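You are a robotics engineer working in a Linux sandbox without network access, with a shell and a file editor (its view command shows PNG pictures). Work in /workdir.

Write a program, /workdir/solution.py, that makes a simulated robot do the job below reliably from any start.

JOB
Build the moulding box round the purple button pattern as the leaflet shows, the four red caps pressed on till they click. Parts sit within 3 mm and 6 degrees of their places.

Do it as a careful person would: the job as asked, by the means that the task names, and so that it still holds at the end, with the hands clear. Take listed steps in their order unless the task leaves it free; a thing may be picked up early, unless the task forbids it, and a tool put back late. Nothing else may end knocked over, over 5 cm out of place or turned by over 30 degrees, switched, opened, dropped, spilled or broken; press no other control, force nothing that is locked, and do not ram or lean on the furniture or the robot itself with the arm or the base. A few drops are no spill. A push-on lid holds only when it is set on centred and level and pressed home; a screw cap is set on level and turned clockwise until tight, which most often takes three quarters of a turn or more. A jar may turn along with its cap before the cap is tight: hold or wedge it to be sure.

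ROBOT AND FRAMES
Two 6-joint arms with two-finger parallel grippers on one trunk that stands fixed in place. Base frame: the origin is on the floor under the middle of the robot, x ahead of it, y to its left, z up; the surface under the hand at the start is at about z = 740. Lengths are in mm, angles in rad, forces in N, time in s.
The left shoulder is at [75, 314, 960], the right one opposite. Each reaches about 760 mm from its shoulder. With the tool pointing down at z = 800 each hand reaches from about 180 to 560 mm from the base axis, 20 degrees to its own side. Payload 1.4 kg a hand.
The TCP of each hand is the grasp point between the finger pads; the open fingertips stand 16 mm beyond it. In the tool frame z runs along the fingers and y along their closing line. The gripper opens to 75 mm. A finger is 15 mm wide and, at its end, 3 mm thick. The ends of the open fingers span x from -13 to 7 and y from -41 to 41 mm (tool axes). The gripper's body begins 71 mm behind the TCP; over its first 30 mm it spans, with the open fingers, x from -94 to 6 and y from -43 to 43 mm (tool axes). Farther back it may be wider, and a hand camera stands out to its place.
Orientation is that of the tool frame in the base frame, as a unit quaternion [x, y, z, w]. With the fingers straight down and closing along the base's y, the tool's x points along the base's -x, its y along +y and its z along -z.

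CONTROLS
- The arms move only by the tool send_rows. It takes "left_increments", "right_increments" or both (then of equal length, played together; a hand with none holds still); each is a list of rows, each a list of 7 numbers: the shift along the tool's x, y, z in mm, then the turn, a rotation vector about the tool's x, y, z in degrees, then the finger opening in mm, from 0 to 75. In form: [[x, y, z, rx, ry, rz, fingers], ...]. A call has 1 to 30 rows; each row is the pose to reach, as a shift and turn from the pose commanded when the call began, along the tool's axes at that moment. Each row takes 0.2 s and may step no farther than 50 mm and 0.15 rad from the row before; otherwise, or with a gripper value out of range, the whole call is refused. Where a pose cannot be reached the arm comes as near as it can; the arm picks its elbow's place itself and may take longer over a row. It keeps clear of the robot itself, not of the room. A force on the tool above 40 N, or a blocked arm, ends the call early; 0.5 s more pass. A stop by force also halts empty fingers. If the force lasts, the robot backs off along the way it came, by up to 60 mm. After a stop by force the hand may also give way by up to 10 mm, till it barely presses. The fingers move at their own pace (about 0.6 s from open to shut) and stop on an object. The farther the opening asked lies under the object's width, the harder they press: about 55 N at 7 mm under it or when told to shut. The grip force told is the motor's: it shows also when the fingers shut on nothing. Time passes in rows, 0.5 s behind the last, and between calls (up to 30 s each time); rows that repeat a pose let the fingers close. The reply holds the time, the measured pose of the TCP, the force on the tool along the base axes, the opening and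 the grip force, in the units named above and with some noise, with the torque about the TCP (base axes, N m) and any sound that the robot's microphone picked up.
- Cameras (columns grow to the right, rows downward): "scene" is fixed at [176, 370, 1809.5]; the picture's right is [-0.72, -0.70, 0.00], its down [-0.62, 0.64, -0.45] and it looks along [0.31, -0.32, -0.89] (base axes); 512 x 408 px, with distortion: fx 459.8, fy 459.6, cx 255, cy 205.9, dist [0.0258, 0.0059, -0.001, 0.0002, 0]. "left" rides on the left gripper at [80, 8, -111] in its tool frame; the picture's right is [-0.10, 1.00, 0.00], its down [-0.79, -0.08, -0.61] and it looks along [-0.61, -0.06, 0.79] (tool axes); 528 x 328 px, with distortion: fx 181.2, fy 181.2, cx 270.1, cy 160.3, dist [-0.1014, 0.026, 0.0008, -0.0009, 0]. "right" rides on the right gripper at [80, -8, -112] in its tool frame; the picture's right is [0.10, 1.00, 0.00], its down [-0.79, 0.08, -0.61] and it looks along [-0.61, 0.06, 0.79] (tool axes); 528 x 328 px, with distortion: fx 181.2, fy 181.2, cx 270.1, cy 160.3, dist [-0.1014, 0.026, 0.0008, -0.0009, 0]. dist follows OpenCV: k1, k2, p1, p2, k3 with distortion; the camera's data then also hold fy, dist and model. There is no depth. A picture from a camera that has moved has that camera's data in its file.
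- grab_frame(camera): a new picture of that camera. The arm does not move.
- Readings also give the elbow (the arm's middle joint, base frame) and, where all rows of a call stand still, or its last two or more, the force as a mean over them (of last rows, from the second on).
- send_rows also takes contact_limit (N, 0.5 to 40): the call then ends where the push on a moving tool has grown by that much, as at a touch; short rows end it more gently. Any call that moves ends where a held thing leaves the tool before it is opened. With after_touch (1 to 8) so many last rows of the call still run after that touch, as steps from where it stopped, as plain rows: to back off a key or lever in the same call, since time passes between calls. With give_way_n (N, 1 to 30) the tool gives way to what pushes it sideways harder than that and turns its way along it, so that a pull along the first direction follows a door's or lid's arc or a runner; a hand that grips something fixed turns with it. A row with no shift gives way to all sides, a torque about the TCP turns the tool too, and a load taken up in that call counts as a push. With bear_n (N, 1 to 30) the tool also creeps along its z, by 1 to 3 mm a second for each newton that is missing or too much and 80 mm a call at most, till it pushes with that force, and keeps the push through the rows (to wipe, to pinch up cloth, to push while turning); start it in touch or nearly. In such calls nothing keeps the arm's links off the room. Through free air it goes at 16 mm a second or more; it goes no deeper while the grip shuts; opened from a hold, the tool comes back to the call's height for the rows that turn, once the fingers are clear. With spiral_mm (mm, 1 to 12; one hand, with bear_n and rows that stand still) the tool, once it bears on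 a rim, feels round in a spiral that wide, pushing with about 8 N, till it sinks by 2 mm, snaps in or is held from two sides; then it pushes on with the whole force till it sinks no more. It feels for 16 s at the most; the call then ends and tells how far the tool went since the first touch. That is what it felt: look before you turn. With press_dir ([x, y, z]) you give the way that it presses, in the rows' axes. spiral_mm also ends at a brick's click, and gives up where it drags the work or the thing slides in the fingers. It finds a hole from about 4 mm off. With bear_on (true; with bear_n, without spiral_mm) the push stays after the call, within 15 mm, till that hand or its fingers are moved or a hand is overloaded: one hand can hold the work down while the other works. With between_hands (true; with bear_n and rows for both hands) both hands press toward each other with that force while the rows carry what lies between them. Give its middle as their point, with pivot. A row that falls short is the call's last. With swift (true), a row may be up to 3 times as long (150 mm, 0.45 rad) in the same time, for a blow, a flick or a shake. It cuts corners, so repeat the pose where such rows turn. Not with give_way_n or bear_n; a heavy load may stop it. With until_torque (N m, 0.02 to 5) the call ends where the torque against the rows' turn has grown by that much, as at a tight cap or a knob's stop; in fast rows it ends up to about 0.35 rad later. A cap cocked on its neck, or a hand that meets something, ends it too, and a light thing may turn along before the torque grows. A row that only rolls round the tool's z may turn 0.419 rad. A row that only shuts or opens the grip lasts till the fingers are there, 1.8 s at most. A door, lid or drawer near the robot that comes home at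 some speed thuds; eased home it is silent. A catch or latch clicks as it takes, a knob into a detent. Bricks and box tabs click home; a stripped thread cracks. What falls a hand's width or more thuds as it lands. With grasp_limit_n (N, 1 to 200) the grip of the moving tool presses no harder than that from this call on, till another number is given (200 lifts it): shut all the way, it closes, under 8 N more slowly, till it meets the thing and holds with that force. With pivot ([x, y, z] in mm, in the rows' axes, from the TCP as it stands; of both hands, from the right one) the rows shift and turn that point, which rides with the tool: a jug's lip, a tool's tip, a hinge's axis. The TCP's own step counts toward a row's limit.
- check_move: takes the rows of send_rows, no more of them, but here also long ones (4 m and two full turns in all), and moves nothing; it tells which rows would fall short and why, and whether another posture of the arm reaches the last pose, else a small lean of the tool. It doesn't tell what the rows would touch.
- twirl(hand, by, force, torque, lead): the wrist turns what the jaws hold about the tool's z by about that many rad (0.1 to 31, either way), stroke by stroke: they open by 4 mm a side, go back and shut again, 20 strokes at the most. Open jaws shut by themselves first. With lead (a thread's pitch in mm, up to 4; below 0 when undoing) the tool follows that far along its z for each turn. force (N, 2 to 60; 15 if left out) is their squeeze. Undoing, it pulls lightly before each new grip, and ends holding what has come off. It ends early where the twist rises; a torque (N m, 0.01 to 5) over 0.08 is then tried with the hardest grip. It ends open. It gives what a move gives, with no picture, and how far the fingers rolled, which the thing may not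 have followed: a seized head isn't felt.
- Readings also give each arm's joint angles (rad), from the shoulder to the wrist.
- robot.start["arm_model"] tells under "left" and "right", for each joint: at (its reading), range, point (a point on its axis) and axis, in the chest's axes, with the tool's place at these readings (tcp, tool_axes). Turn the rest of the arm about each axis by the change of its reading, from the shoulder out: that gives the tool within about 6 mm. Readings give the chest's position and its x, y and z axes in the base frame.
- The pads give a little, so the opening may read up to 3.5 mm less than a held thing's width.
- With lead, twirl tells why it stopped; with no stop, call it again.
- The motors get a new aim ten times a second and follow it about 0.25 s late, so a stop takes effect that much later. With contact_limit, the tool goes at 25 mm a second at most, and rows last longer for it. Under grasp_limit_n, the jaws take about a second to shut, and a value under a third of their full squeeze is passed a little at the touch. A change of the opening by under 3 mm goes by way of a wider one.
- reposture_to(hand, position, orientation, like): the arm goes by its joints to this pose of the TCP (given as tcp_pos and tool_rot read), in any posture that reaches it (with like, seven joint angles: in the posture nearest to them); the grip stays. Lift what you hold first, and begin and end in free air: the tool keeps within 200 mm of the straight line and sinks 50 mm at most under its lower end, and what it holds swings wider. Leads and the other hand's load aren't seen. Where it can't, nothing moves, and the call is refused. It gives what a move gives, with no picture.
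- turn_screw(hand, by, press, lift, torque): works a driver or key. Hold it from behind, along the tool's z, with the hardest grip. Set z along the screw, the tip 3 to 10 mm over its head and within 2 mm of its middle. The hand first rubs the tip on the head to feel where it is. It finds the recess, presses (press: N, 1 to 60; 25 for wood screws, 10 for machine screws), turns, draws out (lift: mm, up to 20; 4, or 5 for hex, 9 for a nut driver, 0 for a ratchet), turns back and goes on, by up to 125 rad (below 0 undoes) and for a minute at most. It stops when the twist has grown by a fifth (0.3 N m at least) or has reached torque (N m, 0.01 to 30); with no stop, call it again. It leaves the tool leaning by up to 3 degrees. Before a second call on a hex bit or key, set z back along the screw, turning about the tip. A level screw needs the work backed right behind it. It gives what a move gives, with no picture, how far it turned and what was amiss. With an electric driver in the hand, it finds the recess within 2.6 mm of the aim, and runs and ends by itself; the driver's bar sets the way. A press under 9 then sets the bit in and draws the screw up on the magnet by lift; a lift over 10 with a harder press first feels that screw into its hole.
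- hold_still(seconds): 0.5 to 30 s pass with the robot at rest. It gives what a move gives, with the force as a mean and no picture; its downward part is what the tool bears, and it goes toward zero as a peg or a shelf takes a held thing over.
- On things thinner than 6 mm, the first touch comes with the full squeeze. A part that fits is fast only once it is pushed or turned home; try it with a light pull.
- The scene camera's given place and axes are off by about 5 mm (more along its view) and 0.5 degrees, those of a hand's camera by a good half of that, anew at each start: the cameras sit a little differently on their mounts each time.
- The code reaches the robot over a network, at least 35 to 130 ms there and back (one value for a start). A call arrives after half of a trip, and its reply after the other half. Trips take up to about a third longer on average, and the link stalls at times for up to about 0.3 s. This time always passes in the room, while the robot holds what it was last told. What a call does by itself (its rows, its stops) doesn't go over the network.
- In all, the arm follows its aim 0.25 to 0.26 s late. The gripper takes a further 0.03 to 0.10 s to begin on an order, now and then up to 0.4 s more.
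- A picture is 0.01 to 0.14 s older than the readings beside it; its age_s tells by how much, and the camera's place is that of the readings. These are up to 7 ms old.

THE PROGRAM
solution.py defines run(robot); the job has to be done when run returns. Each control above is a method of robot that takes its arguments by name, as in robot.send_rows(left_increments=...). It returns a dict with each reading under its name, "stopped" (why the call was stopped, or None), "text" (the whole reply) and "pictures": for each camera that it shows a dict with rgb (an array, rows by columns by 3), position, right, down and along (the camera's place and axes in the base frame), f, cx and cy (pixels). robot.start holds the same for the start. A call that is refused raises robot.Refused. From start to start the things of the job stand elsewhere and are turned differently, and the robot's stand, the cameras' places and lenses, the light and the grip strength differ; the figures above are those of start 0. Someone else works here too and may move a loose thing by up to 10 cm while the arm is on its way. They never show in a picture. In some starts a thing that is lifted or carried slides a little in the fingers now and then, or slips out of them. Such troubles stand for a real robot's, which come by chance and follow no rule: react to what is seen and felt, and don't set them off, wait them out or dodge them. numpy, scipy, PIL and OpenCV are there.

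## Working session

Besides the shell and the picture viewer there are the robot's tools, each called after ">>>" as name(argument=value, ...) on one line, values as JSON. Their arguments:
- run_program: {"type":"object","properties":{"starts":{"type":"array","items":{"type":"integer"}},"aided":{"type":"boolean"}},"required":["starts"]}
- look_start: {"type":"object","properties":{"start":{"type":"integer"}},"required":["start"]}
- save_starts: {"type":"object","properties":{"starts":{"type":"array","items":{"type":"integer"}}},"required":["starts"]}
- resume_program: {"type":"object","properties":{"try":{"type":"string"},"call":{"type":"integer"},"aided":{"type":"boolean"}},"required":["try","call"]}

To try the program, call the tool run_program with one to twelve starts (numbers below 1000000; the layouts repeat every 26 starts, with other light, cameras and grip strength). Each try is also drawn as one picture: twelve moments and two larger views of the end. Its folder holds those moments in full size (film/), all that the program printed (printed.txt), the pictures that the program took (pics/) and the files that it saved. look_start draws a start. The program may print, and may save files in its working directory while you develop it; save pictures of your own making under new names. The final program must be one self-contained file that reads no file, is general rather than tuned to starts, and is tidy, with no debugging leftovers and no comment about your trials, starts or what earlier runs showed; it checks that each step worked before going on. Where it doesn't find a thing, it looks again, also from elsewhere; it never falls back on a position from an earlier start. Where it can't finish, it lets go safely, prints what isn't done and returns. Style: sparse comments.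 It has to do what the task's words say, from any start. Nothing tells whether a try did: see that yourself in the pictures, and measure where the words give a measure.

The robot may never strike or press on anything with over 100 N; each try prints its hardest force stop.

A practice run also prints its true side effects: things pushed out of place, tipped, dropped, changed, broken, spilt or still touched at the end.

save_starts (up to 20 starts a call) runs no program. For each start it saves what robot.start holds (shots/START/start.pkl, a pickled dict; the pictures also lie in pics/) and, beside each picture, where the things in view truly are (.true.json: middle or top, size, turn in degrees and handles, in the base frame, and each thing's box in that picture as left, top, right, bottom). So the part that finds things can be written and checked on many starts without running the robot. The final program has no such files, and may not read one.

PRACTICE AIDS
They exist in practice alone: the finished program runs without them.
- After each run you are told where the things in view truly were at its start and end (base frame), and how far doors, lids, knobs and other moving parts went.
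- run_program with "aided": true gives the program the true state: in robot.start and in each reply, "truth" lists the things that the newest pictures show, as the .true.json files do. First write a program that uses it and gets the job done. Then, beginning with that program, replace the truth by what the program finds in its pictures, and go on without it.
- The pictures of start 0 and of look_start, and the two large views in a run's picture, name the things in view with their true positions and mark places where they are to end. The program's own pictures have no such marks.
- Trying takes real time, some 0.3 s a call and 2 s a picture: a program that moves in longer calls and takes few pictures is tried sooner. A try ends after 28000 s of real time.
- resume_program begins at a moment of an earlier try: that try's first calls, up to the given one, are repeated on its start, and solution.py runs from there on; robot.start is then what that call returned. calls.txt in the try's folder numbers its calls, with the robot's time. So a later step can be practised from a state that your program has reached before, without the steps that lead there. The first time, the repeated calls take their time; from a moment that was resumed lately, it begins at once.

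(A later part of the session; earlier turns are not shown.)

```bash
cd /workdir; cat src/9_job.py
```

```text
# ---------------------------------------------------------------- the job

STEPS = ([("pattern", frame((0, 0, POCKET), turn(Z, -90)))]
         + [("cone", frame((x, y, PLATE))) for x, y in PEGS]
         + [("notched wall", frame((x, 0, PLATE), turn(Z, 90))) for x in (52, -52)]
         + [("short wall", frame((0, y, PLATE))) for y in (-68, 68)]
         + [("cap", frame((x, y, POST))) for x, y in POSTS]
         + [("bridge", frame((0, 0, PLATE + NOTCH - 4.6))), ("pin", frame((0, 0, POCKET + 16)))])
# Where to feel for a seat: mm along and across the camera's line of sight, and degrees about the vertical.
PECKS = {True: [(0, 0, 0), (0, 0, 0), (1.5, 0, 0), (-1.5, 0, 0), (0, 1.2, 0), (0, -1.2, 0)],
         False: [(0, 0, 0), (0, 0.8, 0), (0, -0.8, 0), (0, 0, 0.9), (0, 0, -0.9), (1.7, 0, 0), (-1.7, 0, 0)]}


def tolerances(shift, degrees):
    return np.r_[np.ones(3) * shift, np.ones(3) * np.radians(degrees)]


def squeezed(kind, in_hand, grasp):
    """The part's pose in the tool's frame once the jaws have centred and aligned it."""
    axis = unit(in_hand[1, :3] * [1, 1, 0]) if kind.round else grasp[:3, 1]
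    centre = apply(in_hand @ grasp, PINCH)
    return pivoted(centre, np.r_[0, -centre[1], 0, rotvec(swing(in_hand[:3, :3] @ axis, Y))]) @ in_hand


def gripped(kind, in_hand, width):
    """Whether jaws so wide can hold the part in this pose: they reach it, and the hand isn't in it."""
    hand = apply(inverse(in_hand), hand_points(round(width + 6))[0])
    return kind.padded(inverse(in_hand), width, 1) > 0 and kind.shape.clearance(hand, 9).min() > -1


def misfit(kind, pose, seat):
    """How far a part is from its seat: sideways and upward in mm, and in degrees."""
    offset = apply(pose, kind.middle) - apply(seat, kind.middle)
    turned = min(norm(gap(pose, seat @ spin)[3:]) for spin in kind.spins)
    return np.array([norm(offset[:2]), offset[2], angle(pose[:3, 2], Z) if kind.round else math.degrees(turned)])


def apart(a, b, points):
    """How far the points lie from each other at most under two poses."""
    return np.linalg.norm(apply(a, points) - apply(b, points), axis=1).max()


class Job(Cell):
    def roomy(self, arm, tool, width, ground, extras):
        """The widest of these openings at which the fingers have room."""
        openings = [min(width + extra, 75) for extra in extras]
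        return next((w for w in openings if room_cost(arm, tool[None], w, ground)[0] < 1), openings[-1])

    def gauge(self, arm, picture):
        """Measure how the held part sits between the jaws, and whether it has slid in them."""
        kind, tool, R = arm.held.kind, picture.tool, twice(picture.tool[:3, :3])
        body, firm = Body(kind.shape, tool @ arm.anchor, True), 0.4 if kind.round else 0.8
        view = (picture, [body], self.bench.bodies() + picture.robot[:1])

        def fit(shift, degrees, slide=0 * Z, *searches):
            slide = np.r_[slide @ tool[:3, :3] * [1, 0, 1], 0, 0, 0]
            spread = spread_of((shift, 0.25, shift), (firm, degrees, firm)) + np.outer(slide, slide)
            return Fit([view], apply(tool, PINCH), R @ spread @ R.T, (3, 2, 2), searches)

        best = fit(0.7, 0.6)
        note('gauge', best.quality, best.support, best.count, deg(best.nudge))  #dbg
        if best.support < 0.85:
            options = [fit(1.5, 5, 4 * Z, NARROW), fit(5, 14, 8 * Z, WIDE, NARROW)]
            if best.support < 0.6 and not kind.round:
                options.append(fit(1.5, 3, 12 * body.pose[:3, 0], WIDE, NARROW))
            slid = max(options, key=lambda option: option.support)
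            note('  wide', slid.quality, slid.support, slid.count, deg(slid.nudge))  #dbg
            in_hand = inverse(tool) @ slid.motion @ body.pose
            clear = slid.support > max(best.support + 0.1, 0.65) and slid.quality > 0.55
            if clear and gripped(kind, in_hand, arm.held_width) and slid.refutes(best):
                note('SLID', deg(slid.nudge))  #dbg
                best, arm.anchor = slid, in_hand
        if best.quality > 0.55:
            arm.in_hand = inverse(tool) @ best.motion @ body.pose
        keep(picture, arm, self.bench)  #dbg

    def fetch(self, route):
        """Take the route's part. The arm that holds it, or None if things have turned out to lie otherwise."""
        part, kind, bench = route.part, route.kind, self.bench
        _, arm, planned, index = route.first_grasp()
        (grasp, width, _, slant), expected = (column[index] for column in route.grasps), part.pose
        twisted = not kind.round and abs(planned[:3, 1] @ np.cross((expected @ grasp)[:3, 1], Z)) > 0.25
        opening = 75 if twisted else self.roomy(arm, planned, width, route.ground, (18, 14, 10, 7))
        tips = apply(planned, hand_points(round(opening))[0])[:, 2].min()
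        rise = max(apply(expected, kind.points)[:, 2].max() - tips + 14, 20)
        note('FETCH', kind.name, arm.side, _, part.middle, 'lean', angle(planned[:3, 2], -Z), 'opening', opening, 'rise', rise)  #dbg
        if not self.move(arm, shifted(planned, rise * Z), opening):
            arm.barred.append((planned, 30))
            return None
        picture = self.look(arm)
        if picture.fitted:
            bench.review(picture)
        if not part.sure or not bench.locate(part, picture):
            arm.barred.append((planned, 2))
            part.sure = False
            return None

        def aim():
            return part.pose @ inverse(expected) @ planned if apart(part.pose, expected, kind.points) < 6 else None

        tool, tolerance, off = aim(), tolerances(1.5, 2.5) if slant > 5 else tolerances(1.1, 1.5), np.inf
        if tool is None:
            return None
        arm.settle(shifted(tool, rise * Z), PINCH, tolerances((2.5, 2.5, 6), 4), tries=2)
        for _ in range(3 * arm.lower(tool, -2.5, pace=6)):
            arm.settle(tool, PINCH, tolerance, tries=6)
            tool = aim() if bench.locate(part, self.look(arm), 1.5) else None
            off = np.inf if tool is None else np.abs(arm.errors(tool, PINCH, tolerance)[0]).max()
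            if off < 1.3 or tool is None:
                break
        if off < 2.5:
            arm.rest(0)
            arm.send([arm.command])
        note('shut', off, arm.opening, width)  #dbg
        if not arm.grips(width):
            arm.barred.append((planned, 4))
            part.put(part.pose)
            arm.rest(opening)
            arm.follow(arm.column(arm.tool(), rise))
            return None
        arm.held, arm.held_width, part.relief = part, width, part.relief if part.upright else ()
        arm.in_hand = squeezed(kind, inverse(arm.tool()) @ part.pose, grasp)
        bench.parts.remove(part)
        picture = self.look(arm, touching=True)
        arm.in_hand = arm.anchor = squeezed(kind, inverse(picture.tool) @ part.pose, grasp)
        self.gauge(arm, picture)
        arm.follow(arm.column(arm.tool(), 30))
        self.gauge(arm, self.look(arm))
        return arm

    def hand_over(self, giver, tool, grasp, width):
        """Hold the part out for the other arm to take with this grasp. The arm that then holds it."""
        taker, part, kind = self.other(giver), giver.held, giver.held.kind
        note('HANDOVER', giver.side, width)  #dbg
        self.move(giver, tool)
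        giver.rest()
        picture = self.look(giver)
        self.gauge(giver, picture)
        offered, off = Part(kind, picture.tool @ giver.in_hand), np.inf
        if taker.travel(offered.pose @ grasp @ frame(-60 * Z), self.bench.ground(), width + 20):
            for back, searches in ((25, (NARROW,)), (0, ()), (0, ())):
                picture = self.look(taker)
                others = self.bench.bodies() + picture.robot + giver.bodies()[:1]
                self.bench.measure(offered, [(picture, others)], spread_of(2, 1), searches)
                goal = offered.pose @ grasp @ frame(-back * Z)
                if norm(gap(goal, taker.tool())[:3]) > 8 and not taker.slide(goal):
                    break
                off = taker.settle(goal, PINCH, tolerances(1.2, 2), tries=5) + back
        if off < 3:
            taker.rest(0)
            taker.send([taker.command])
        note('shut', off, taker.opening, width)  #dbg
        holder, other = (taker, giver) if taker.grips(width) else (giver, taker)
        if holder is taker:
            taker.in_hand = taker.anchor = squeezed(kind, inverse(taker.tool()) @ offered.pose, grasp)
            taker.held, taker.held_width, giver.held = part, width, None
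        else:
            giver.barred.append((tool, 6))
        other.rest(other.opening + 12 if holder is taker else width + 20)
        other.slide(other.tool() @ frame(-50 * Z))
        self.park(other)
        holder.synced = False
        self.gauge(holder, self.look(holder))
        return holder

    def align(self, arm, goal, above, tolerance):
        """Hover with the held part where the shoulder will bring it to a pose. False if it can't get near."""
        for _ in range(4):
            self.gauge(arm, self.look(arm))
            tool, foot = goal @ inverse(arm.in_hand), arm.in_hand[:3, 3]
            error = arm.errors(tool, foot, tolerance, above)[0]
            note('ALIGN', deg(error * tolerance))  #dbg
            if np.abs(error).max() < 1.3:
                break
            if arm.settle(tool, foot, tolerance, above) > 8:
                return False
        return True

    def feel(self, arm, mouth):
        """How far the held part is off a pose, sideways and below it, while it may be touching."""
        arm.rest()
        picture = self.look(arm, touching=True)
        self.gauge(arm, picture)
        off = gap(picture.tool @ arm.in_hand, mouth)
        note('FEEL', deg(off), 'read', gap(arm.tool() @ arm.in_hand, mouth)[:3])  #dbg
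        return norm(off[:2]), -off[2]

    def press_on(self, arm, mouth):
        """Press a cap till it clicks. Without a click, a light pull tells whether it is fast."""
        for force in range(8, 25, 4):
            if not arm.snapped:
                arm.press(arm.in_hand[:3, 3], [force - 3, force])
        arm.rest()
        if not arm.snapped:
            arm.follow(arm.column(arm.tool(), 9), gently=True)
        return arm.snapped or self.feel(arm, mouth)[1] > 4

    def sink(self, arm, goal):
        """Let a part that has entered its seat down as far as the goal."""
        arm.lower(goal @ inverse(arm.in_hand), 3)
        for _ in range(3):
            if self.feel(arm, goal)[1] > -2:
                break
            arm.wiggle(arm.in_hand[:3, 3], 8)
        if arm.held.kind.name == "pin":  # the bridge has play and goes along with it
            self.align(arm, shifted(goal, 2 * Z), None, tolerances((0.6, 0.6, 2.5), (2, 2, 20)))

    def insert(self, arm, goal, depth):
        """Let the held part into an opening that begins so far above the goal. False if it didn't go in."""
        kind, mouth, planned = arm.held.kind, shifted(goal, depth * Z), arm.in_hand
        tolerance = tolerances((0.35, 0.35, 4.5), (2.5, 2.5, 20) if kind.round else (1.5, 1.5, 0.3))
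        along = unit((goal @ inverse(planned) @ arm.mount - goal)[:3, 3] * [1, 1, 0])
        arm.snapped, play = False, 3.5 if racked(kind, goal) is None else 12
        arc = arm.slopes(planned[:3, 3])[:, 1]
        lead = -3 * arc[0] / arc[2] * X * (kind.name == "bridge")  # its feet pass the walls before it enters the notches
        for a, b, twist in PECKS[kind.round]:
            if apart(inverse(arm.in_hand), inverse(planned), BULK) > 14:
                return False
            aim = nudged(mouth, np.r_[lead + a * along + b * np.cross(Z, along), math.radians(twist) * Z])
            arm.lower(shifted(aim, 7 * Z) @ inverse(arm.in_hand))
            if not self.align(arm, aim, 7, tolerance):
                break
            foot = arm.in_hand[:3, 3]
            arm.plunge(foot, apply(arm.tool(), foot)[2] - mouth[2, 3] + min(depth, 7) + 1)
            note('PECK', a, b, twist, 'read', gap(arm.tool() @ arm.in_hand, mouth)[:3])  #dbg
            if mouth[2, 3] - apply(arm.tool(), foot)[2] < min(depth - 0.5, 5.5):
                arm.wiggle(foot, 6)
            aside, sunk = self.feel(arm, mouth)
            if arm.snapped or aside < play and sunk > min(depth - 1.8, 3.8):
                if depth > 8:
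                    self.sink(arm, goal)
                if kind.name != "cap" or self.press_on(arm, mouth):
                    return True
            arm.follow(arm.column(arm.tool(), 15 + max(sunk, 0)), gently=True)
        arm.barred.append((goal @ inverse(planned), 5))
        return False

    def set_down(self, arm, goal):
        self.align(arm, shifted(goal, 10 * Z), 4, tolerances((1, 1, 4), (1.5, 1.5, 5)))
        arm.lower(goal @ inverse(arm.in_hand), 2)

    def let_go(self, arm):
        part, tool = arm.held, arm.tool()
        opening = self.roomy(arm, tool, arm.held_width, self.bench.ground(), (14, 10, 7, 5))
        part.put(tool @ arm.in_hand)
        arm.held = None
        self.bench.parts.append(part)
        arm.rest(opening)
        arm.follow(arm.column(arm.tool(), 40), gently=True)

    def deliver(self, arm, route):
        """Bring the held part to its seat, or to where it is to wait."""
        part, kind = route.part, route.kind
        for attempt in itertools.count():
            cost, tool, final = route.release(arm, inverse(arm.in_hand), arm.held_width)
            if cost > Route.DEAR and not kind.round and attempt < 4:
                passed, *meeting = route.handover(arm, inverse(arm.in_hand), arm.held_width)
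                if passed < cost:
                    arm = self.hand_over(arm, *meeting)
                    continue
            goal = tool @ arm.in_hand
            rim = route.seat[2, 3] + kind.entry if final else -np.inf if racked(kind, goal) is None else RAIL
            depth = max(rim - apply(goal, kind.points)[:, 2].min(), 0)
            note('DELIVER', final, goal[:3, 3], 'tilt', angle(goal[:3, 2], Z), 'lean', angle(tool[:3, 2], -Z), 'depth', depth)  #dbg
            planned = arm.in_hand
            arrived = self.move(arm, shifted(tool, (depth + 18) * Z))
            self.gauge(arm, self.look(arm))
            if not arrived:
                arm.barred.append((tool, 30))
            if attempt < 6 and (not arrived or apart(inverse(arm.in_hand), inverse(planned), BULK) > 14):
                continue
            if depth == 0 or attempt > 6:
                self.set_down(arm, goal)
                break
            if self.insert(arm, goal, depth):
                break
            if final and apart(inverse(arm.in_hand), inverse(planned), BULK) < 14:
                route = Route(self.arms, part, route.ground, route.seat, regrasp=True)
        self.let_go(arm)
        if final:
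            self.check(arm, part, route.seat)
        else:
            part.pose = settled(kind, part.pose, self.bench.ground(part))
            part.sure = self.bench.locate(part, self.look(arm))

    def check(self, arm, part, seat):
        """Count the part as seated if the hand's camera shows it so."""
        kind, bench, released = part.kind, self.bench, part.pose
        nominal = min((seat @ spin for spin in kind.spins), key=lambda T: norm(gap(T, released)[3:]))
        pictures = [self.look(arm)]
        for second in (False, True):
            sightings, options = [bench.sighting(part, picture) for picture in pictures], []
            for start, searches in ((nominal, ()), (nominal, (NARROW,)), (released, (NARROW,))):
                part.pose = start
                fit = bench.measure(part, sightings, spread_of((1, 1, 3), 3), searches)
                options.append((fit.quality + fit.support + 0.12 * (not searches), len(options), part.pose, fit))
            part.pose, fit = max(options)[2:]
            bench.read_relief(part, pictures[-1])
            off = misfit(kind, part.pose, seat)
            note('CHECK', kind.name, fit.quality, fit.support, fit.count, off, deg(fit.nudge), np.array([o[0] for o in options]))  #dbg
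            good = off[1] > -3 and (off < (2.3, 2.0, 5 if kind.round else 4)).all()
            if good and fit.quality > 0.55 and fit.support > 0.5 or arm.snapped and kind.name == "cap":
                part.seat, part.pose = seat, part.pose if good else nominal
                return
            if not second:
                pictures += filter(None, [self.view(arm, apply(seat, kind.middle), 200, part, unlike=pictures)])
        note('UNSEATED')  #dbg
        part.fell = True
        if fit.quality > 0.6:
            part.sightings, part.sure = sightings, True

    def loose(self, name):
        """The loose parts of a kind, looked for afresh if none is known or a fallen one is missing."""
        parts = [part for part in self.bench.parts if part.kind.name == name and part.seat is None]
        missing = [part for part in parts if part.pose is None]
        if missing == parts or any(part.fell for part in missing):
            self.search(missing[0])
        elif any(part.pose is None for part in self.bench.parts):
            self.bench.discover([self.overview()])
        if all(part.pose is None for part in parts):
            raise Trouble(f"no loose {name} was found")
        return [part for part in parts if part.pose is not None]

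    def recover(self):
        """Find the part that has slipped out of the fingers."""
        for arm in self.arms:
            if arm.held:
                part, place, arm.held = Part(arm.held.kind, fell=True), apply(arm.tool(), PINCH), None
                note('DROPPED', part.kind.name, place)  #dbg
                self.bench.parts.append(part)
                arm.follow(arm.column(arm.tool(), 40))
                self.search(part, place)

    def dislodge(self, part):
        """Look anew at a part that no grasp gets at; if that hasn't helped, push it with the shut fingers first."""
        shove = best_shove(self.arms, part, self.bench.ground(part)) if part.sure and part.leniency else None
        part.leniency = 1.5 if shove else min(part.leniency + 1.5 * part.sure, 4)
        if shove:
            arm, tools, pose = shove
            note('SHOVE', arm.side, part.middle, '->', apply(pose, part.kind.middle), tools[0][:3, 3], tools[-1][:3, 3], 'lean', angle(tools[0][:3, 2], -Z))  #dbg
            if self.move(arm, shifted(tools[0], 25 * Z), 0):
                self.look(arm)
                arm.settle(shifted(tools[0], 25 * Z), PINCH, tolerances((2, 2, 6), 4), tries=3)
                arm.lower(tools[0])
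                self.look(arm, touching=True)
                arm.settle(tools[0], PINCH, tolerances((2.5, 2.5, 1), 4), tries=4)
                arm.slide(tools[-1])
                arm.slide(shifted(tools[-2], 8 * Z))
                arm.follow(arm.column(arm.tool(), 30))
                part.put(None)
                return self.search(part, apply(pose, part.kind.middle))
        self.study(part)

    def filled(self, seat):
        return any(part.seat is seat for part in self.bench.parts)

    def fill(self, name, seat):
        for arm in self.arms:
            arm.barred.clear()
        for attempt in range(24):
            parts = self.loose(name)
            parts = [part for part in parts if part.fell and over_base(part.middle, 50)] or parts
            route = next_route(self.arms, self.bench, parts, seat)
            try:
                if route is None:
                    note('NO ROUTE', parts[0].middle)  #dbg
                    self.dislodge(parts[attempt % len(parts)])
                elif not route.part.sure:
                    self.study(route.part)
                elif arm := self.fetch(route):
                    self.deliver(arm, route)
            except Dropped:
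                self.recover()
            if self.filled(seat):
                return
        raise Trouble(f"the {name} would not go into its place")

    def inspect(self):
        """Look at the finished box from both sides; what shows out of its place no longer counts as seated."""
        pictures = list(filter(None, [self.view(arm, (0, 0, 45), 230, width=75) for arm in self.arms]))
        for part in self.bench.standing() if pictures else ():
            fit = self.bench.measure(part, [self.bench.sighting(part, p) for p in pictures], spread_of((1, 1, 1.5), 2))
            off = misfit(part.kind, part.pose, part.seat)
            pro, con = sum(self.bench.shows(picture, part) for picture in pictures)
            note('INSPECT', part.kind.name, fit.quality, fit.count, off, pro, con)  #dbg
            shifted_since = fit.quality > 0.6 and fit.count > 30 and (off > (4.5, 3.5, 12)).any()
            if shifted_since or con > 0.6 and con > 3 * pro:
                part.seat = None

    def build(self):
        self.orient()
        self.survey()
        for name, seat in STEPS:
            note('=====', name); checkpoint(self)  #dbg
            self.fill(name, seat)
        self.inspect()

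    def leave(self):
        """Put down what is still held, and take both hands out of the way."""
        for arm in self.arms:
            if arm.held:
                try:
                    self.deliver(arm, Route(self.arms, arm.held, self.bench.ground()))
                except Dropped:
                    arm.held = None
        for arm in self.arms if self.oriented else ():
            self.park(arm)


@logged  #dbg
def run(robot):
    job = Job(robot)
    for stage in (job.build, job.leave):
        try:
            stage()
        except Exception as error:
            note(traceback.format_exc())  #dbg
            print("Stopped:", error)
    missing = [name for name, seat in STEPS if not job.filled(seat)]
    print("Not done: " + ", ".join(missing) if missing else "The moulding box is built.")
```

```bash
cd /workdir; cat w/d5.py; cat w/build.sh w/final.sh; cat src/6_arm.py
```

```text
_follow, _fill, _release, TOSS = Arm.follow, Job.fill, Route.release, {}
def _fill2(self, name, seat):
    if 'rng' not in TOSS:
        TOSS['rng'] = np.random.default_rng(int(self.robot.start['pictures']['left']['rgb'].sum()) + SALT)
    TOSS['on'] = COUNTS.get(name, 0)
    if name in SKIP: return
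    for again in (1, 0):
        n = TOSS['on']
        try: return _fill(self, name, seat)
        except Trouble:
            if n - TOSS['on'] < 2 or not again: raise
def _release2(self, *a):
    out = _release(self, *a); TOSS['final'] = out[2]; return out
def _follow2(self, path, width=None, gently=False, rest=False):
    if self.held and TOSS.get('on') and TOSS.get('final') and len(path) > 10 and not gently:
        TOSS['on'] -= 1; TOSS['final'] = False; rng = TOSS['rng']
        k = int(len(path) * rng.uniform(0.1, 1.0))
        note('TOSS', self.held.kind.name, k, len(path))
        _follow(self, path[:k])
        if self.held.kind.name not in RACKS and rng.random() < 0.5:
            _follow(self, self.column(self.tool(), max(145 - self.tool()[2, 3], 5)))
            _follow(self, np.linspace(self.q, np.clip(self.q + [0, 0, 0, 0, 0, rng.uniform(-1.5, 1.5)], self.kin.low + 0.2, self.kin.high - 0.2), 12)[1:])
        self.send([self.command], self.held_width + 18)
        _follow(self, self.column(self.tool(), 15))
        raise Dropped
    return _follow(self, path, width, gently, rest)
Arm.follow, Job.fill, Route.release, Job.inspect = _follow2, _fill2, _release2, lambda self: None
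BUDGET, SALT, COUNTS, SKIP = 1400, 7, {'pattern': 0, 'cone': 1, 'short wall': 1, 'pin': 0}, ('pattern', 'cap', 'pin', 'bridge', 'notched wall')
cat src/[1-8]_*.py src/x_log.py src/9_job.py $1 > solution.py; python3 -m py_compile solution.py && wc -l solution.py
cat src/[1-9]_*.py | grep -v '#dbg$' > solution.py; python3 -m py_compile solution.py && wc -l solution.py


# ---------------------------------------------------------------- the arms

FLEX = np.array([0, 1.1, 1.1, 7, 7, 7]) / 1000
LAGS = np.array([[-7, -9, -19, -21, -17, -15], [7, 14, 13, 21, 17, 15]]) / 1000
GIVE = 1 / np.array([80, 80, 80, 10, 10, 10]) + FLEX
LINK = Shape([box((-50, 50), (-55, 55), (-45, 300), "finger", marked=False)])
WRIST = Shape([box((-110, 10), (-50, 50), (-290, -170), "finger", marked=False)] + HAND_CAMERA)


class Calibration:
    """Kalman filter for where an arm's camera truly is at given joint readings."""

    def __init__(self, kin, stand, lens):
        self.kin, self.stand, self.lens = kin, stand, lens
        self.offset, self.sag, self.local = np.zeros(6), FLEX.copy(), np.zeros(6)
        self.play = np.array([-3, -2, -0.5, -1, -2, -1]) / 1000
        self.drift = spread_of(0.5, 0.1).diagonal()
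        joints = np.r_[[10, 15, 20, 45, 25, 40], FLEX * 300, [0.8] * 6] / 1000
        self.spread = np.diag(np.r_[spread_of(10, 0.8).diagonal(), spread_of(3, 0.3).diagonal(), joints ** 2, self.drift])
        self.seen_at = np.zeros(6)

    @property
    def usual(self):
        """The joints' errors under a usual load."""
        return self.offset + self.sag * [0, 7.5, 4.2, 0.4, 0, 0]

    def memory(self, q):
        return math.exp(-norm(q - self.seen_at) ** 2 / 0.3 ** 2)

    def angles(self, q, way):
        return q + self.offset + self.sag * self.kin.loads(q) + self.play * way

    def camera(self, q, way):
        return nudged(self.stand @ self.kin.pose(self.angles(q, way)) @ self.lens, self.local * self.memory(q))

    def expect(self, q, way):
        """The camera's pose with its covariance, as the prior for a new picture."""
        keep = self.memory(q)
        self.local, self.seen_at = self.local * keep, q
        self.spread[-6:] *= keep
        self.spread[:, -6:] *= keep
        self.spread[-6:, -6:] += np.diag(self.drift) * (1.04 - keep ** 2)
        self.spread[:6, :6] += spread_of((0.08, 0.08, 0), (0, 0, 0.005))
        pose = self.camera(q, way)
        T, points, axes = self.kin.chain(self.angles(q, way))
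        T, points, axes = self.stand @ T, apply(self.stand, points), axes @ self.stand[:3, :3].T
        J = np.vstack([np.cross(axes, pose[:3, 3] - points).T, axes.T])
        rigid = [np.block([[np.eye(3), skew(at - pose[:3, 3])], [np.zeros((3, 3)), np.eye(3)]])
                 for at in (points[0], T[:3, 3])]
        self.design = np.hstack([rigid[0], rigid[1] @ twice(T[:3, :3]), J, J * self.kin.loads(q), J * way, np.eye(6)])
        return pose, self.design @ self.spread @ self.design.T

    def update(self, nudge, spread):
        prior = self.design @ self.spread @ self.design.T
        gain = np.linalg.solve(prior, self.design @ self.spread).T
        self.spread -= gain @ (prior - spread) @ gain.T
        stand, lens, offset, sag, play, local = (gain @ nudge).reshape(6, 6)
        self.stand = pivoted(apply(self.stand, self.kin.base), stand) @ self.stand
        self.lens = pivoted(np.zeros(3), lens) @ self.lens
        self.offset, self.sag = self.offset + offset, self.sag + sag
        self.play, self.local = self.play + play, self.local + local


class Trouble(Exception):
    pass


class Dropped(Exception):
    pass


class Arm:
    """One arm, moved joint by joint with its friction allowed for. Poses are true ones, in the base's frame."""

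    def __init__(self, robot, side):
        self.robot, self.side, self.reply = robot, side, robot.start
        self.kin = Kinematics(robot.start["arm_model"][side], robot.start["chest position"])
        self.q = self.kin.joints_of(robot.start, side)
        self.command, self.synced, self.way = self.q.copy(), False, np.zeros(6)
        self.kicks = np.array([[-3, -5, -1, -15, -10, -6], [3, 5, 1, 15, 10, 6]]) / 1000
        self.width, self.snapped, self.barred = 75.0, False, []
        self.read_mount = inverse(self.kin.pose(self.q)) @ Picture(robot.start["pictures"][side]).read
        self.mount, self.mount_spread = self.read_mount.copy(), spread_of(3, 0.3)
        self.calibration = Calibration(self.kin, np.eye(4), self.read_mount.copy())
        self.balance = np.ones(3)
        self.held, self.in_hand, self.anchor, self.held_width = None, None, None, 0.0

    @property
    def opening(self):
        return self.reply[self.side + "_width"]

    def grips(self, width):
        return width - 4.5 < self.opening < width + 1.5

    def tool(self, q=None):
        return self.calibration.camera(self.q if q is None else q, self.way) @ inverse(self.mount)

    def rough_joints(self, poses, least_bend=0.0):
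        c = self.calibration
        return self.kin.solve(inverse(c.stand) @ poses @ self.mount @ inverse(c.lens), least_bend) - c.usual

    def joints(self, pose):
        """The readings at which the tool has this pose, or comes nearest to it."""
        q, c = self.rough_joints(pose, 0.2), self.calibration
        for _ in range(2):
            error = gap(self.tool(q), c.stand @ self.kin.pose(q + c.usual) @ c.lens @ inverse(self.mount))
            q = self.rough_joints(nudged(pose, -error), 0.2)
        return np.clip(q, self.kin.low + 0.05, self.kin.high - 0.05)

    def bodies(self, links=False):
        """The hand as its own camera sees it, or the whole arm."""
        tool = self.tool()
        bodies = [Body(hand_shape(round(2 * self.opening)), tool)]
        if self.held:
            bodies.append(Body(self.held.kind.shape, tool @ self.in_hand))
        if links:
            joints = apply(self.calibration.stand, self.kin.chain(self.q)[1])
            bodies += [Body(LINK, frame(a, swing(Z, b - a))) for a, b in zip(joints[1:3], joints[2:4])]
            bodies.append(Body(WRIST, tool))
        return bodies

    def points(self, width=None):
        points = hand_points(round(max(self.opening, self.width) if width is None else width))[0]
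        return np.vstack([points, apply(self.in_hand, self.held.kind.points)]) if self.held else points

    def lag(self, way, q=None):
        """How far the command must lead joints that go up (1) or down (-1), or hold still (0)."""
        load = self.kin.loads(self.q if q is None else q)[1]
        band = LAGS + np.outer([-0.0033, 0.0018], np.eye(6)[1]) * load
        return band.mean(0) + way * (band[1] - band[0]) / 2

    def take(self, reply):
        before, self.reply, self.q = self.q, reply, self.kin.joints_of(reply, self.side)
        self.way = np.clip(self.way + (self.q - before) / 0.003, -1, 1)
        self.listen(reply)

    def listen(self, reply):
        self.snapped |= any(line.startswith("heard") and "snap" in line for line in reply["text"].splitlines())
        return reply

    def repose(self, q):
        """Go to a posture by its absolute pose; unlike plain rows, this leaves the commanded pose exactly known."""
        T = self.kin.pose(q)
        try:
            self.take(self.robot.reposture_to(hand=self.side, position=T[:3, 3].tolist(), like=np.insert(q, 2, 0).tolist(),
                                              orientation=Rotation.from_matrix(T[:3, :3]).as_quat().tolist()))
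        except self.robot.Refused:
            return
        self.command, self.synced = (self.q.copy(), False) if self.reply["stopped"] else (q, True)

    def send(self, commands, width=None, gently=False):
        """Play joint commands as rows. False if the robot cut them short."""
        self.width = self.width if width is None else float(np.clip(width, 0, 75))
        rows, done = [], True
        for a, b in zip([self.command, *commands], commands):
            step = gap(self.kin.pose(b), self.kin.pose(a))
            count = max(math.ceil(max(norm(step[:3]) / 44, norm(step[3:]) / 0.13)), 1)
            rows += list(np.linspace(a, b, count + 1)[1:])
        while rows and done:
            start, batch, rows = inverse(self.kin.pose(self.command)), rows[:30], rows[30:]
            steps = [start @ self.kin.pose(q) for q in batch]
            increments = [[*T[:3, 3].tolist(), *np.degrees(rotvec(T[:3, :3])).tolist(), self.width] for T in steps]
            self.take(self.robot.send_rows(**{self.side + "_increments": increments}, **({"give_way_n": 30} if gently else {})))
            done = not self.reply["stopped"] and "out of reach" not in self.reply["text"]
            self.command, self.synced = (batch[-1], self.synced) if done else (self.q.copy(), False)
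        if not done:
            self.repose(self.q + self.lag(0))
        if self.held and self.opening < 2:
            raise Dropped
        return done

    def follow(self, path, width=None, gently=False, rest=False):
        """Move along joint angles, each command leading by the friction of the way that its joint goes."""
        at, way, commands = self.q.copy(), np.zeros(6), []
        for q in path:
            step = q - at
            moving = (np.abs(step) > 0.003) | (step * way > 0)
            at, way = np.where(moving, q, at), np.where(moving, np.sign(step), way)
            commands.append(at + self.lag(way, at))
        done = self.send(commands + commands[-1:] + [at + self.lag(0, at)] * rest, width, gently)
        self.way = np.where(way != 0, way, self.way)
        return done

    def rest(self, width=None):
        """Take the drive out of the joints, so that nothing springs when the fingers open or shut."""
        self.send([self.q + self.lag(0)], gently=True)
        if width is not None:
            self.send([self.command], width)

    def kick(self, change):
        """Move joints by a few milliradians with short pulses past their friction."""
        q, wanted = self.q, np.abs(change) > 0.0008
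        row, gain = (change > 0).astype(int), np.array([0.9, 0.8, 0.8, 0.55, 0.45, 0.5])
        pulse = np.where(wanted, q + self.lag(np.sign(change)) + self.kicks[row, range(6)] + change / gain, q + self.lag(0))
        lead = [np.r_[pulse[:3], (q + self.lag(0))[3:]]] * int(wanted[:3].any())
        self.send(lead + [pulse, q + change + self.lag(0)], gently=True)
        short = np.clip((change - (self.q - q)) / gain, -0.006, 0.006)
        self.kicks[row, range(6)] += 0.25 * short * (wanted & (np.abs(change) < 0.012))
        note('kick', change * 1000, (self.q - q) * 1000)  #dbg

    def slopes(self, point):
        """How a point on the tool shifts, and the tool turns, with each joint."""
        stand = self.calibration.stand
        _, points, axes = self.kin.chain(self.calibration.angles(self.q, self.way))
        axes = axes @ stand[:3, :3].T
        return np.vstack([np.cross(axes, apply(self.tool(), point) - apply(stand, points)).T, axes.T])

    def errors(self, goal, point, tolerance, above=None):
        """How far the tool is from a pose in shares of the tolerance, and how each joint changes that.

        With above, the tool is to wait that much higher, where the shoulder alone can bring it to the pose.
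        """
        J, error = self.slopes(point), gap(goal @ frame(point), self.tool() @ frame(point))
        scale = np.diag(1 / tolerance)
        if above is not None:
            arc = J[:, 1] / J[2, 1]
            error, scale = error + arc * above, scale @ (np.eye(6) - np.outer(arc - np.eye(6)[2], np.eye(6)[2]))
        return scale @ error, scale @ J

    def settle(self, goal, point, tolerance, above=None, tries=8):
        """Bring the tool within the tolerance of a pose, with the wrist alone where that will do.

        Returns what is left of the error, in shares of the tolerance.
        """
        history, zeal = [], np.ones(6)
        while True:
            error, J = self.errors(goal, point, tolerance, above)
            note('settle', error * tolerance * [1, 1, 1, 57, 57, 57])  #dbg
            history.append(np.abs(error).max())
            blocked = len(history) > 3 and min(history[-3:]) > max(0.85 * history[-4], 5)
            if history[-1] < 1 or len(history) > tries or blocked:
                return history[-1]
            for joints in ([3, 4, 5], [2, 3, 4, 5], [1, 3, 4, 5], [0, 3, 4, 5], [1, 2, 3, 4, 5], range(6)):
                change, some = np.zeros(6), J[:, joints]
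                change[joints] = np.linalg.solve(some.T @ some + np.eye(len(joints)) / 0.06 ** 2, some.T @ error)
                if np.abs(error - J @ change).max() < 0.7:
                    break
            before, step = self.q, change / zeal
            if np.abs(step).max() > 0.022:
                self.follow([self.q + step * share for share in (0.3, 0.55, 0.8, 1)], gently=True, rest=True)
            else:
                self.kick(step)
            overshoot = (self.q - before) / np.where(np.abs(change) > 0.008, change, np.inf)
            zeal *= np.where(overshoot > 1.5, np.minimum(overshoot, 2), 1)

    def plunge(self, point, depth):
        """Let a point on the tool down by the shoulder alone, so that the other joints keep their aim."""
        step = np.eye(6)[1] * -depth / self.slopes(point)[2, 1]
        self.follow([self.q + step * share for share in (0.3, 0.55, 0.8, 1)], gently=True)

    def wiggle(self, point, drive):
        """Bear down by the shoulder while the wrist shakes off its friction, so that a chamfer can guide the part."""
        base = self.q + self.lag(np.eye(6)[1]) + np.eye(6)[1] * -drive / self.slopes(point)[2, 1]
        swing = np.array([0, 0, 0, 44, 35, 27]) / 1000
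        signs = [(1, 1, 1), (-1, 1, -1), (-1, -1, 1), (1, -1, -1), (1, 1, -1), (1, -1, 1), (-1, -1, -1), (-1, 1, 1), (0, 0, 0)]
        self.send([base + swing * np.r_[0, 0, 0, s] for s in signs], gently=True)

    def lower(self, goal, beyond=0.0, pace=4.0):
        """Go straight down to a pose, and aim some millimetres beyond it."""
        heights = np.arange(-beyond, self.tool()[2, 3] - goal[2, 3] - pace / 2, pace)[::-1]
        return self.follow([self.joints(shifted(goal, h * Z)) for h in heights if h > -beyond] +
                           [self.joints(shifted(goal, -beyond * Z))], gently=True)

    def slide(self, goal):
        """Go to a nearby pose in a straight line."""
        start, step = self.tool(), gap(goal, self.tool())
        shares = np.linspace(0, 1, 2 + int(norm(step[:3]) / 7))[1:]
        return self.follow([self.joints(nudged(start, step * share)) for share in shares], gently=True)

    def press(self, point, forces):
        """Push down at a point on the tool with these forces in turn."""
        q, give = self.q, GIVE * (self.slopes(point)[2] / -1000)
        push = [q + self.lag(np.sign(give) * np.minimum(np.abs(give) * force / 0.02, 1)) + give * force for force in forces]
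        self.send(push + push[-1:])
        note('press', forces[-1], (self.q - q) * 1000, self.reply[self.side + '_contact_force'])  #dbg

    def column(self, pose, rise):
        """Joint angles from a pose straight up, in growing steps."""
        count = math.ceil(math.sqrt(rise / 1.6))
        return [self.joints(shifted(pose, rise * (k / count) ** 1.6 * Z)) for k in range(1, count + 1)]

    def travel(self, goal, ground, width=None):
        """Go straight up, across at a height that clears everything, and straight down. The jaws move up there."""
        ends, points = (self.tool(), goal), self.points()
        if width is not None:
            points = np.vstack([points, self.points(width)])
        floors = [apply(T, points)[:, 2].min() for T in ends]
        sweep = np.linalg.norm(apply(ends[0], points) - apply(ends[1], points), axis=1).max()
        options = []
        for level in np.arange(max(min(floors), 90) if sweep > 90 else min(floors), max(*floors, 220) + 13, 12):
            rises = [max(level - floor, 0) for floor in floors]
            a, b = (self.joints(shifted(T, rise * Z)) for T, rise in zip(ends, rises))
            across = np.linspace(a, b, 2 + int(sweep / 20))
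            room = ground.clearance(placed(np.array([self.tool(q) for q in across]), points)).min()
            options.append((-room + level / 100, rises, a, b))
            if room >= min(4 + sweep / 4, 22):
                options = options[-1:]
                break
        _, rises, a, b = min(options, key=lambda option: option[0])
        count = math.ceil(max(sweep / 32, np.abs(b - a).max() / 0.08, 1))
        across = [a + (b - a) * (1 - math.cos(math.pi * k / count)) / 2 for k in range(1, count + 1)]
        down = self.column(goal, rises[1])[::-1][1:] + [self.joints(goal)]
        up = self.column(ends[0], rises[0])
        if up and (not self.synced or width not in (None, self.width)):
            self.follow(up)
            up = []
        if not self.synced:
            self.repose(a + self.lag(0))
        arrived = self.follow(up + across + down, width)
        if arrived:
            self.repose(self.command)
        return arrived

    def shoot(self):
        picture = Picture(self.listen(self.robot.grab_frame(camera=self.side))["pictures"][self.side], self.balance)
        self.q = self.kin.refine(self.q, picture.read @ inverse(self.read_mount))
        return picture

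    def fit_fingers(self, picture, bodies):
        """Refine where the camera sits on the hand from the fingers' outline."""
        tool = self.tool()
        R, doubtful = twice(tool[:3, :3]), self.mount_spread[0, 0] > 1
        fingers, picture.robot = Body(picture.robot[0].shape, tool, True), []
        fit = Fit([(picture, [fingers], bodies)], tool[:3, 3], R @ self.mount_spread @ R.T, (4, 3, 2),
                  (NARROW,) * int(doubtful))
        if fit.quality > 0.6 and fit.count > 40:
            self.mount, self.mount_spread = inverse(fit.motion @ tool) @ picture.pose, R.T @ fit.spread @ R
        picture.robot = self.bodies()
```

```bash
cd /workdir; export OMP_NUM_THREADS=1; python3 w/sl.py 2>&1 | tail -40; cat w/sl.py | head -40
```

```text
034_start164 pattern 35 87 F2 D p2 S p  [ 0 -0 -4  4  0  0]
034_start166 notched wall 188 59 F2 D p S  [-0 -2  1  -4  3  0]
034_start166 bridge 465 201 F D p2 S p5 d F D p  [-2 -0  2 -0  1  0]
035_start172 pattern 37 68 F2 D X F2 D p 
037_start179 bridge 486 67 F2 X F D p 
037_start191 bridge 456 35 F S D p  [ 8 -8 -0   0 -1 -1]
038_start205 short wall 278 39 F D S p  [ 0  0  0 -0  0  0 ]
039_start194 bridge 444 54 F D2 S p  [ 3 -0 -2  6  2  1]
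041_start269 bridge 526 41 F S D p  [ 6 -6  0  0 -0  0]
042_start285 bridge 440 88 F D p3 S D p  [18 -0  1 -0  1 -0]
044_start520 notched wall 229 34 F S D p S  [  0    0 -10   1   0  -0]
import glob,re,itertools
for f in sorted(glob.glob('/workdir/runs/0[34]*/trace.txt')):
    t=open(f).read()
    if 'TOSS' in t: continue
    L=t.splitlines(); name=None; ev=[]
    def flush(n):
        if any(e in 'SX' for e in ev): print(f.split('/')[-2],name,n0,n-n0,' '.join(k+(str(c) if (c:=len(list(g)))>1 else '') for k,g in itertools.groupby(ev))[:100], sl)
    for l in L:
        m=re.match(r'\[(\d+) ',l)
        if not m: continue
        n=int(m.group(1))
        if '=====' in l:
            if name: flush(n)
            name=l.split('===== ')[1]; n0=n; ev=[]; sl=''
        for k,v in (('SLID','S'),('FETCH','F'),('DELIVER True','D'),('DELIVER False','d'),('HANDOVER','H'),('DROPPED','X'),('UNSEATED','U'),('PECK','p')):
            if k in l:
                ev.append(v)
                if v=='S' and not sl: sl=re.sub(r'\.\d*','',l.split('SLID')[1])
    flush(n)
```

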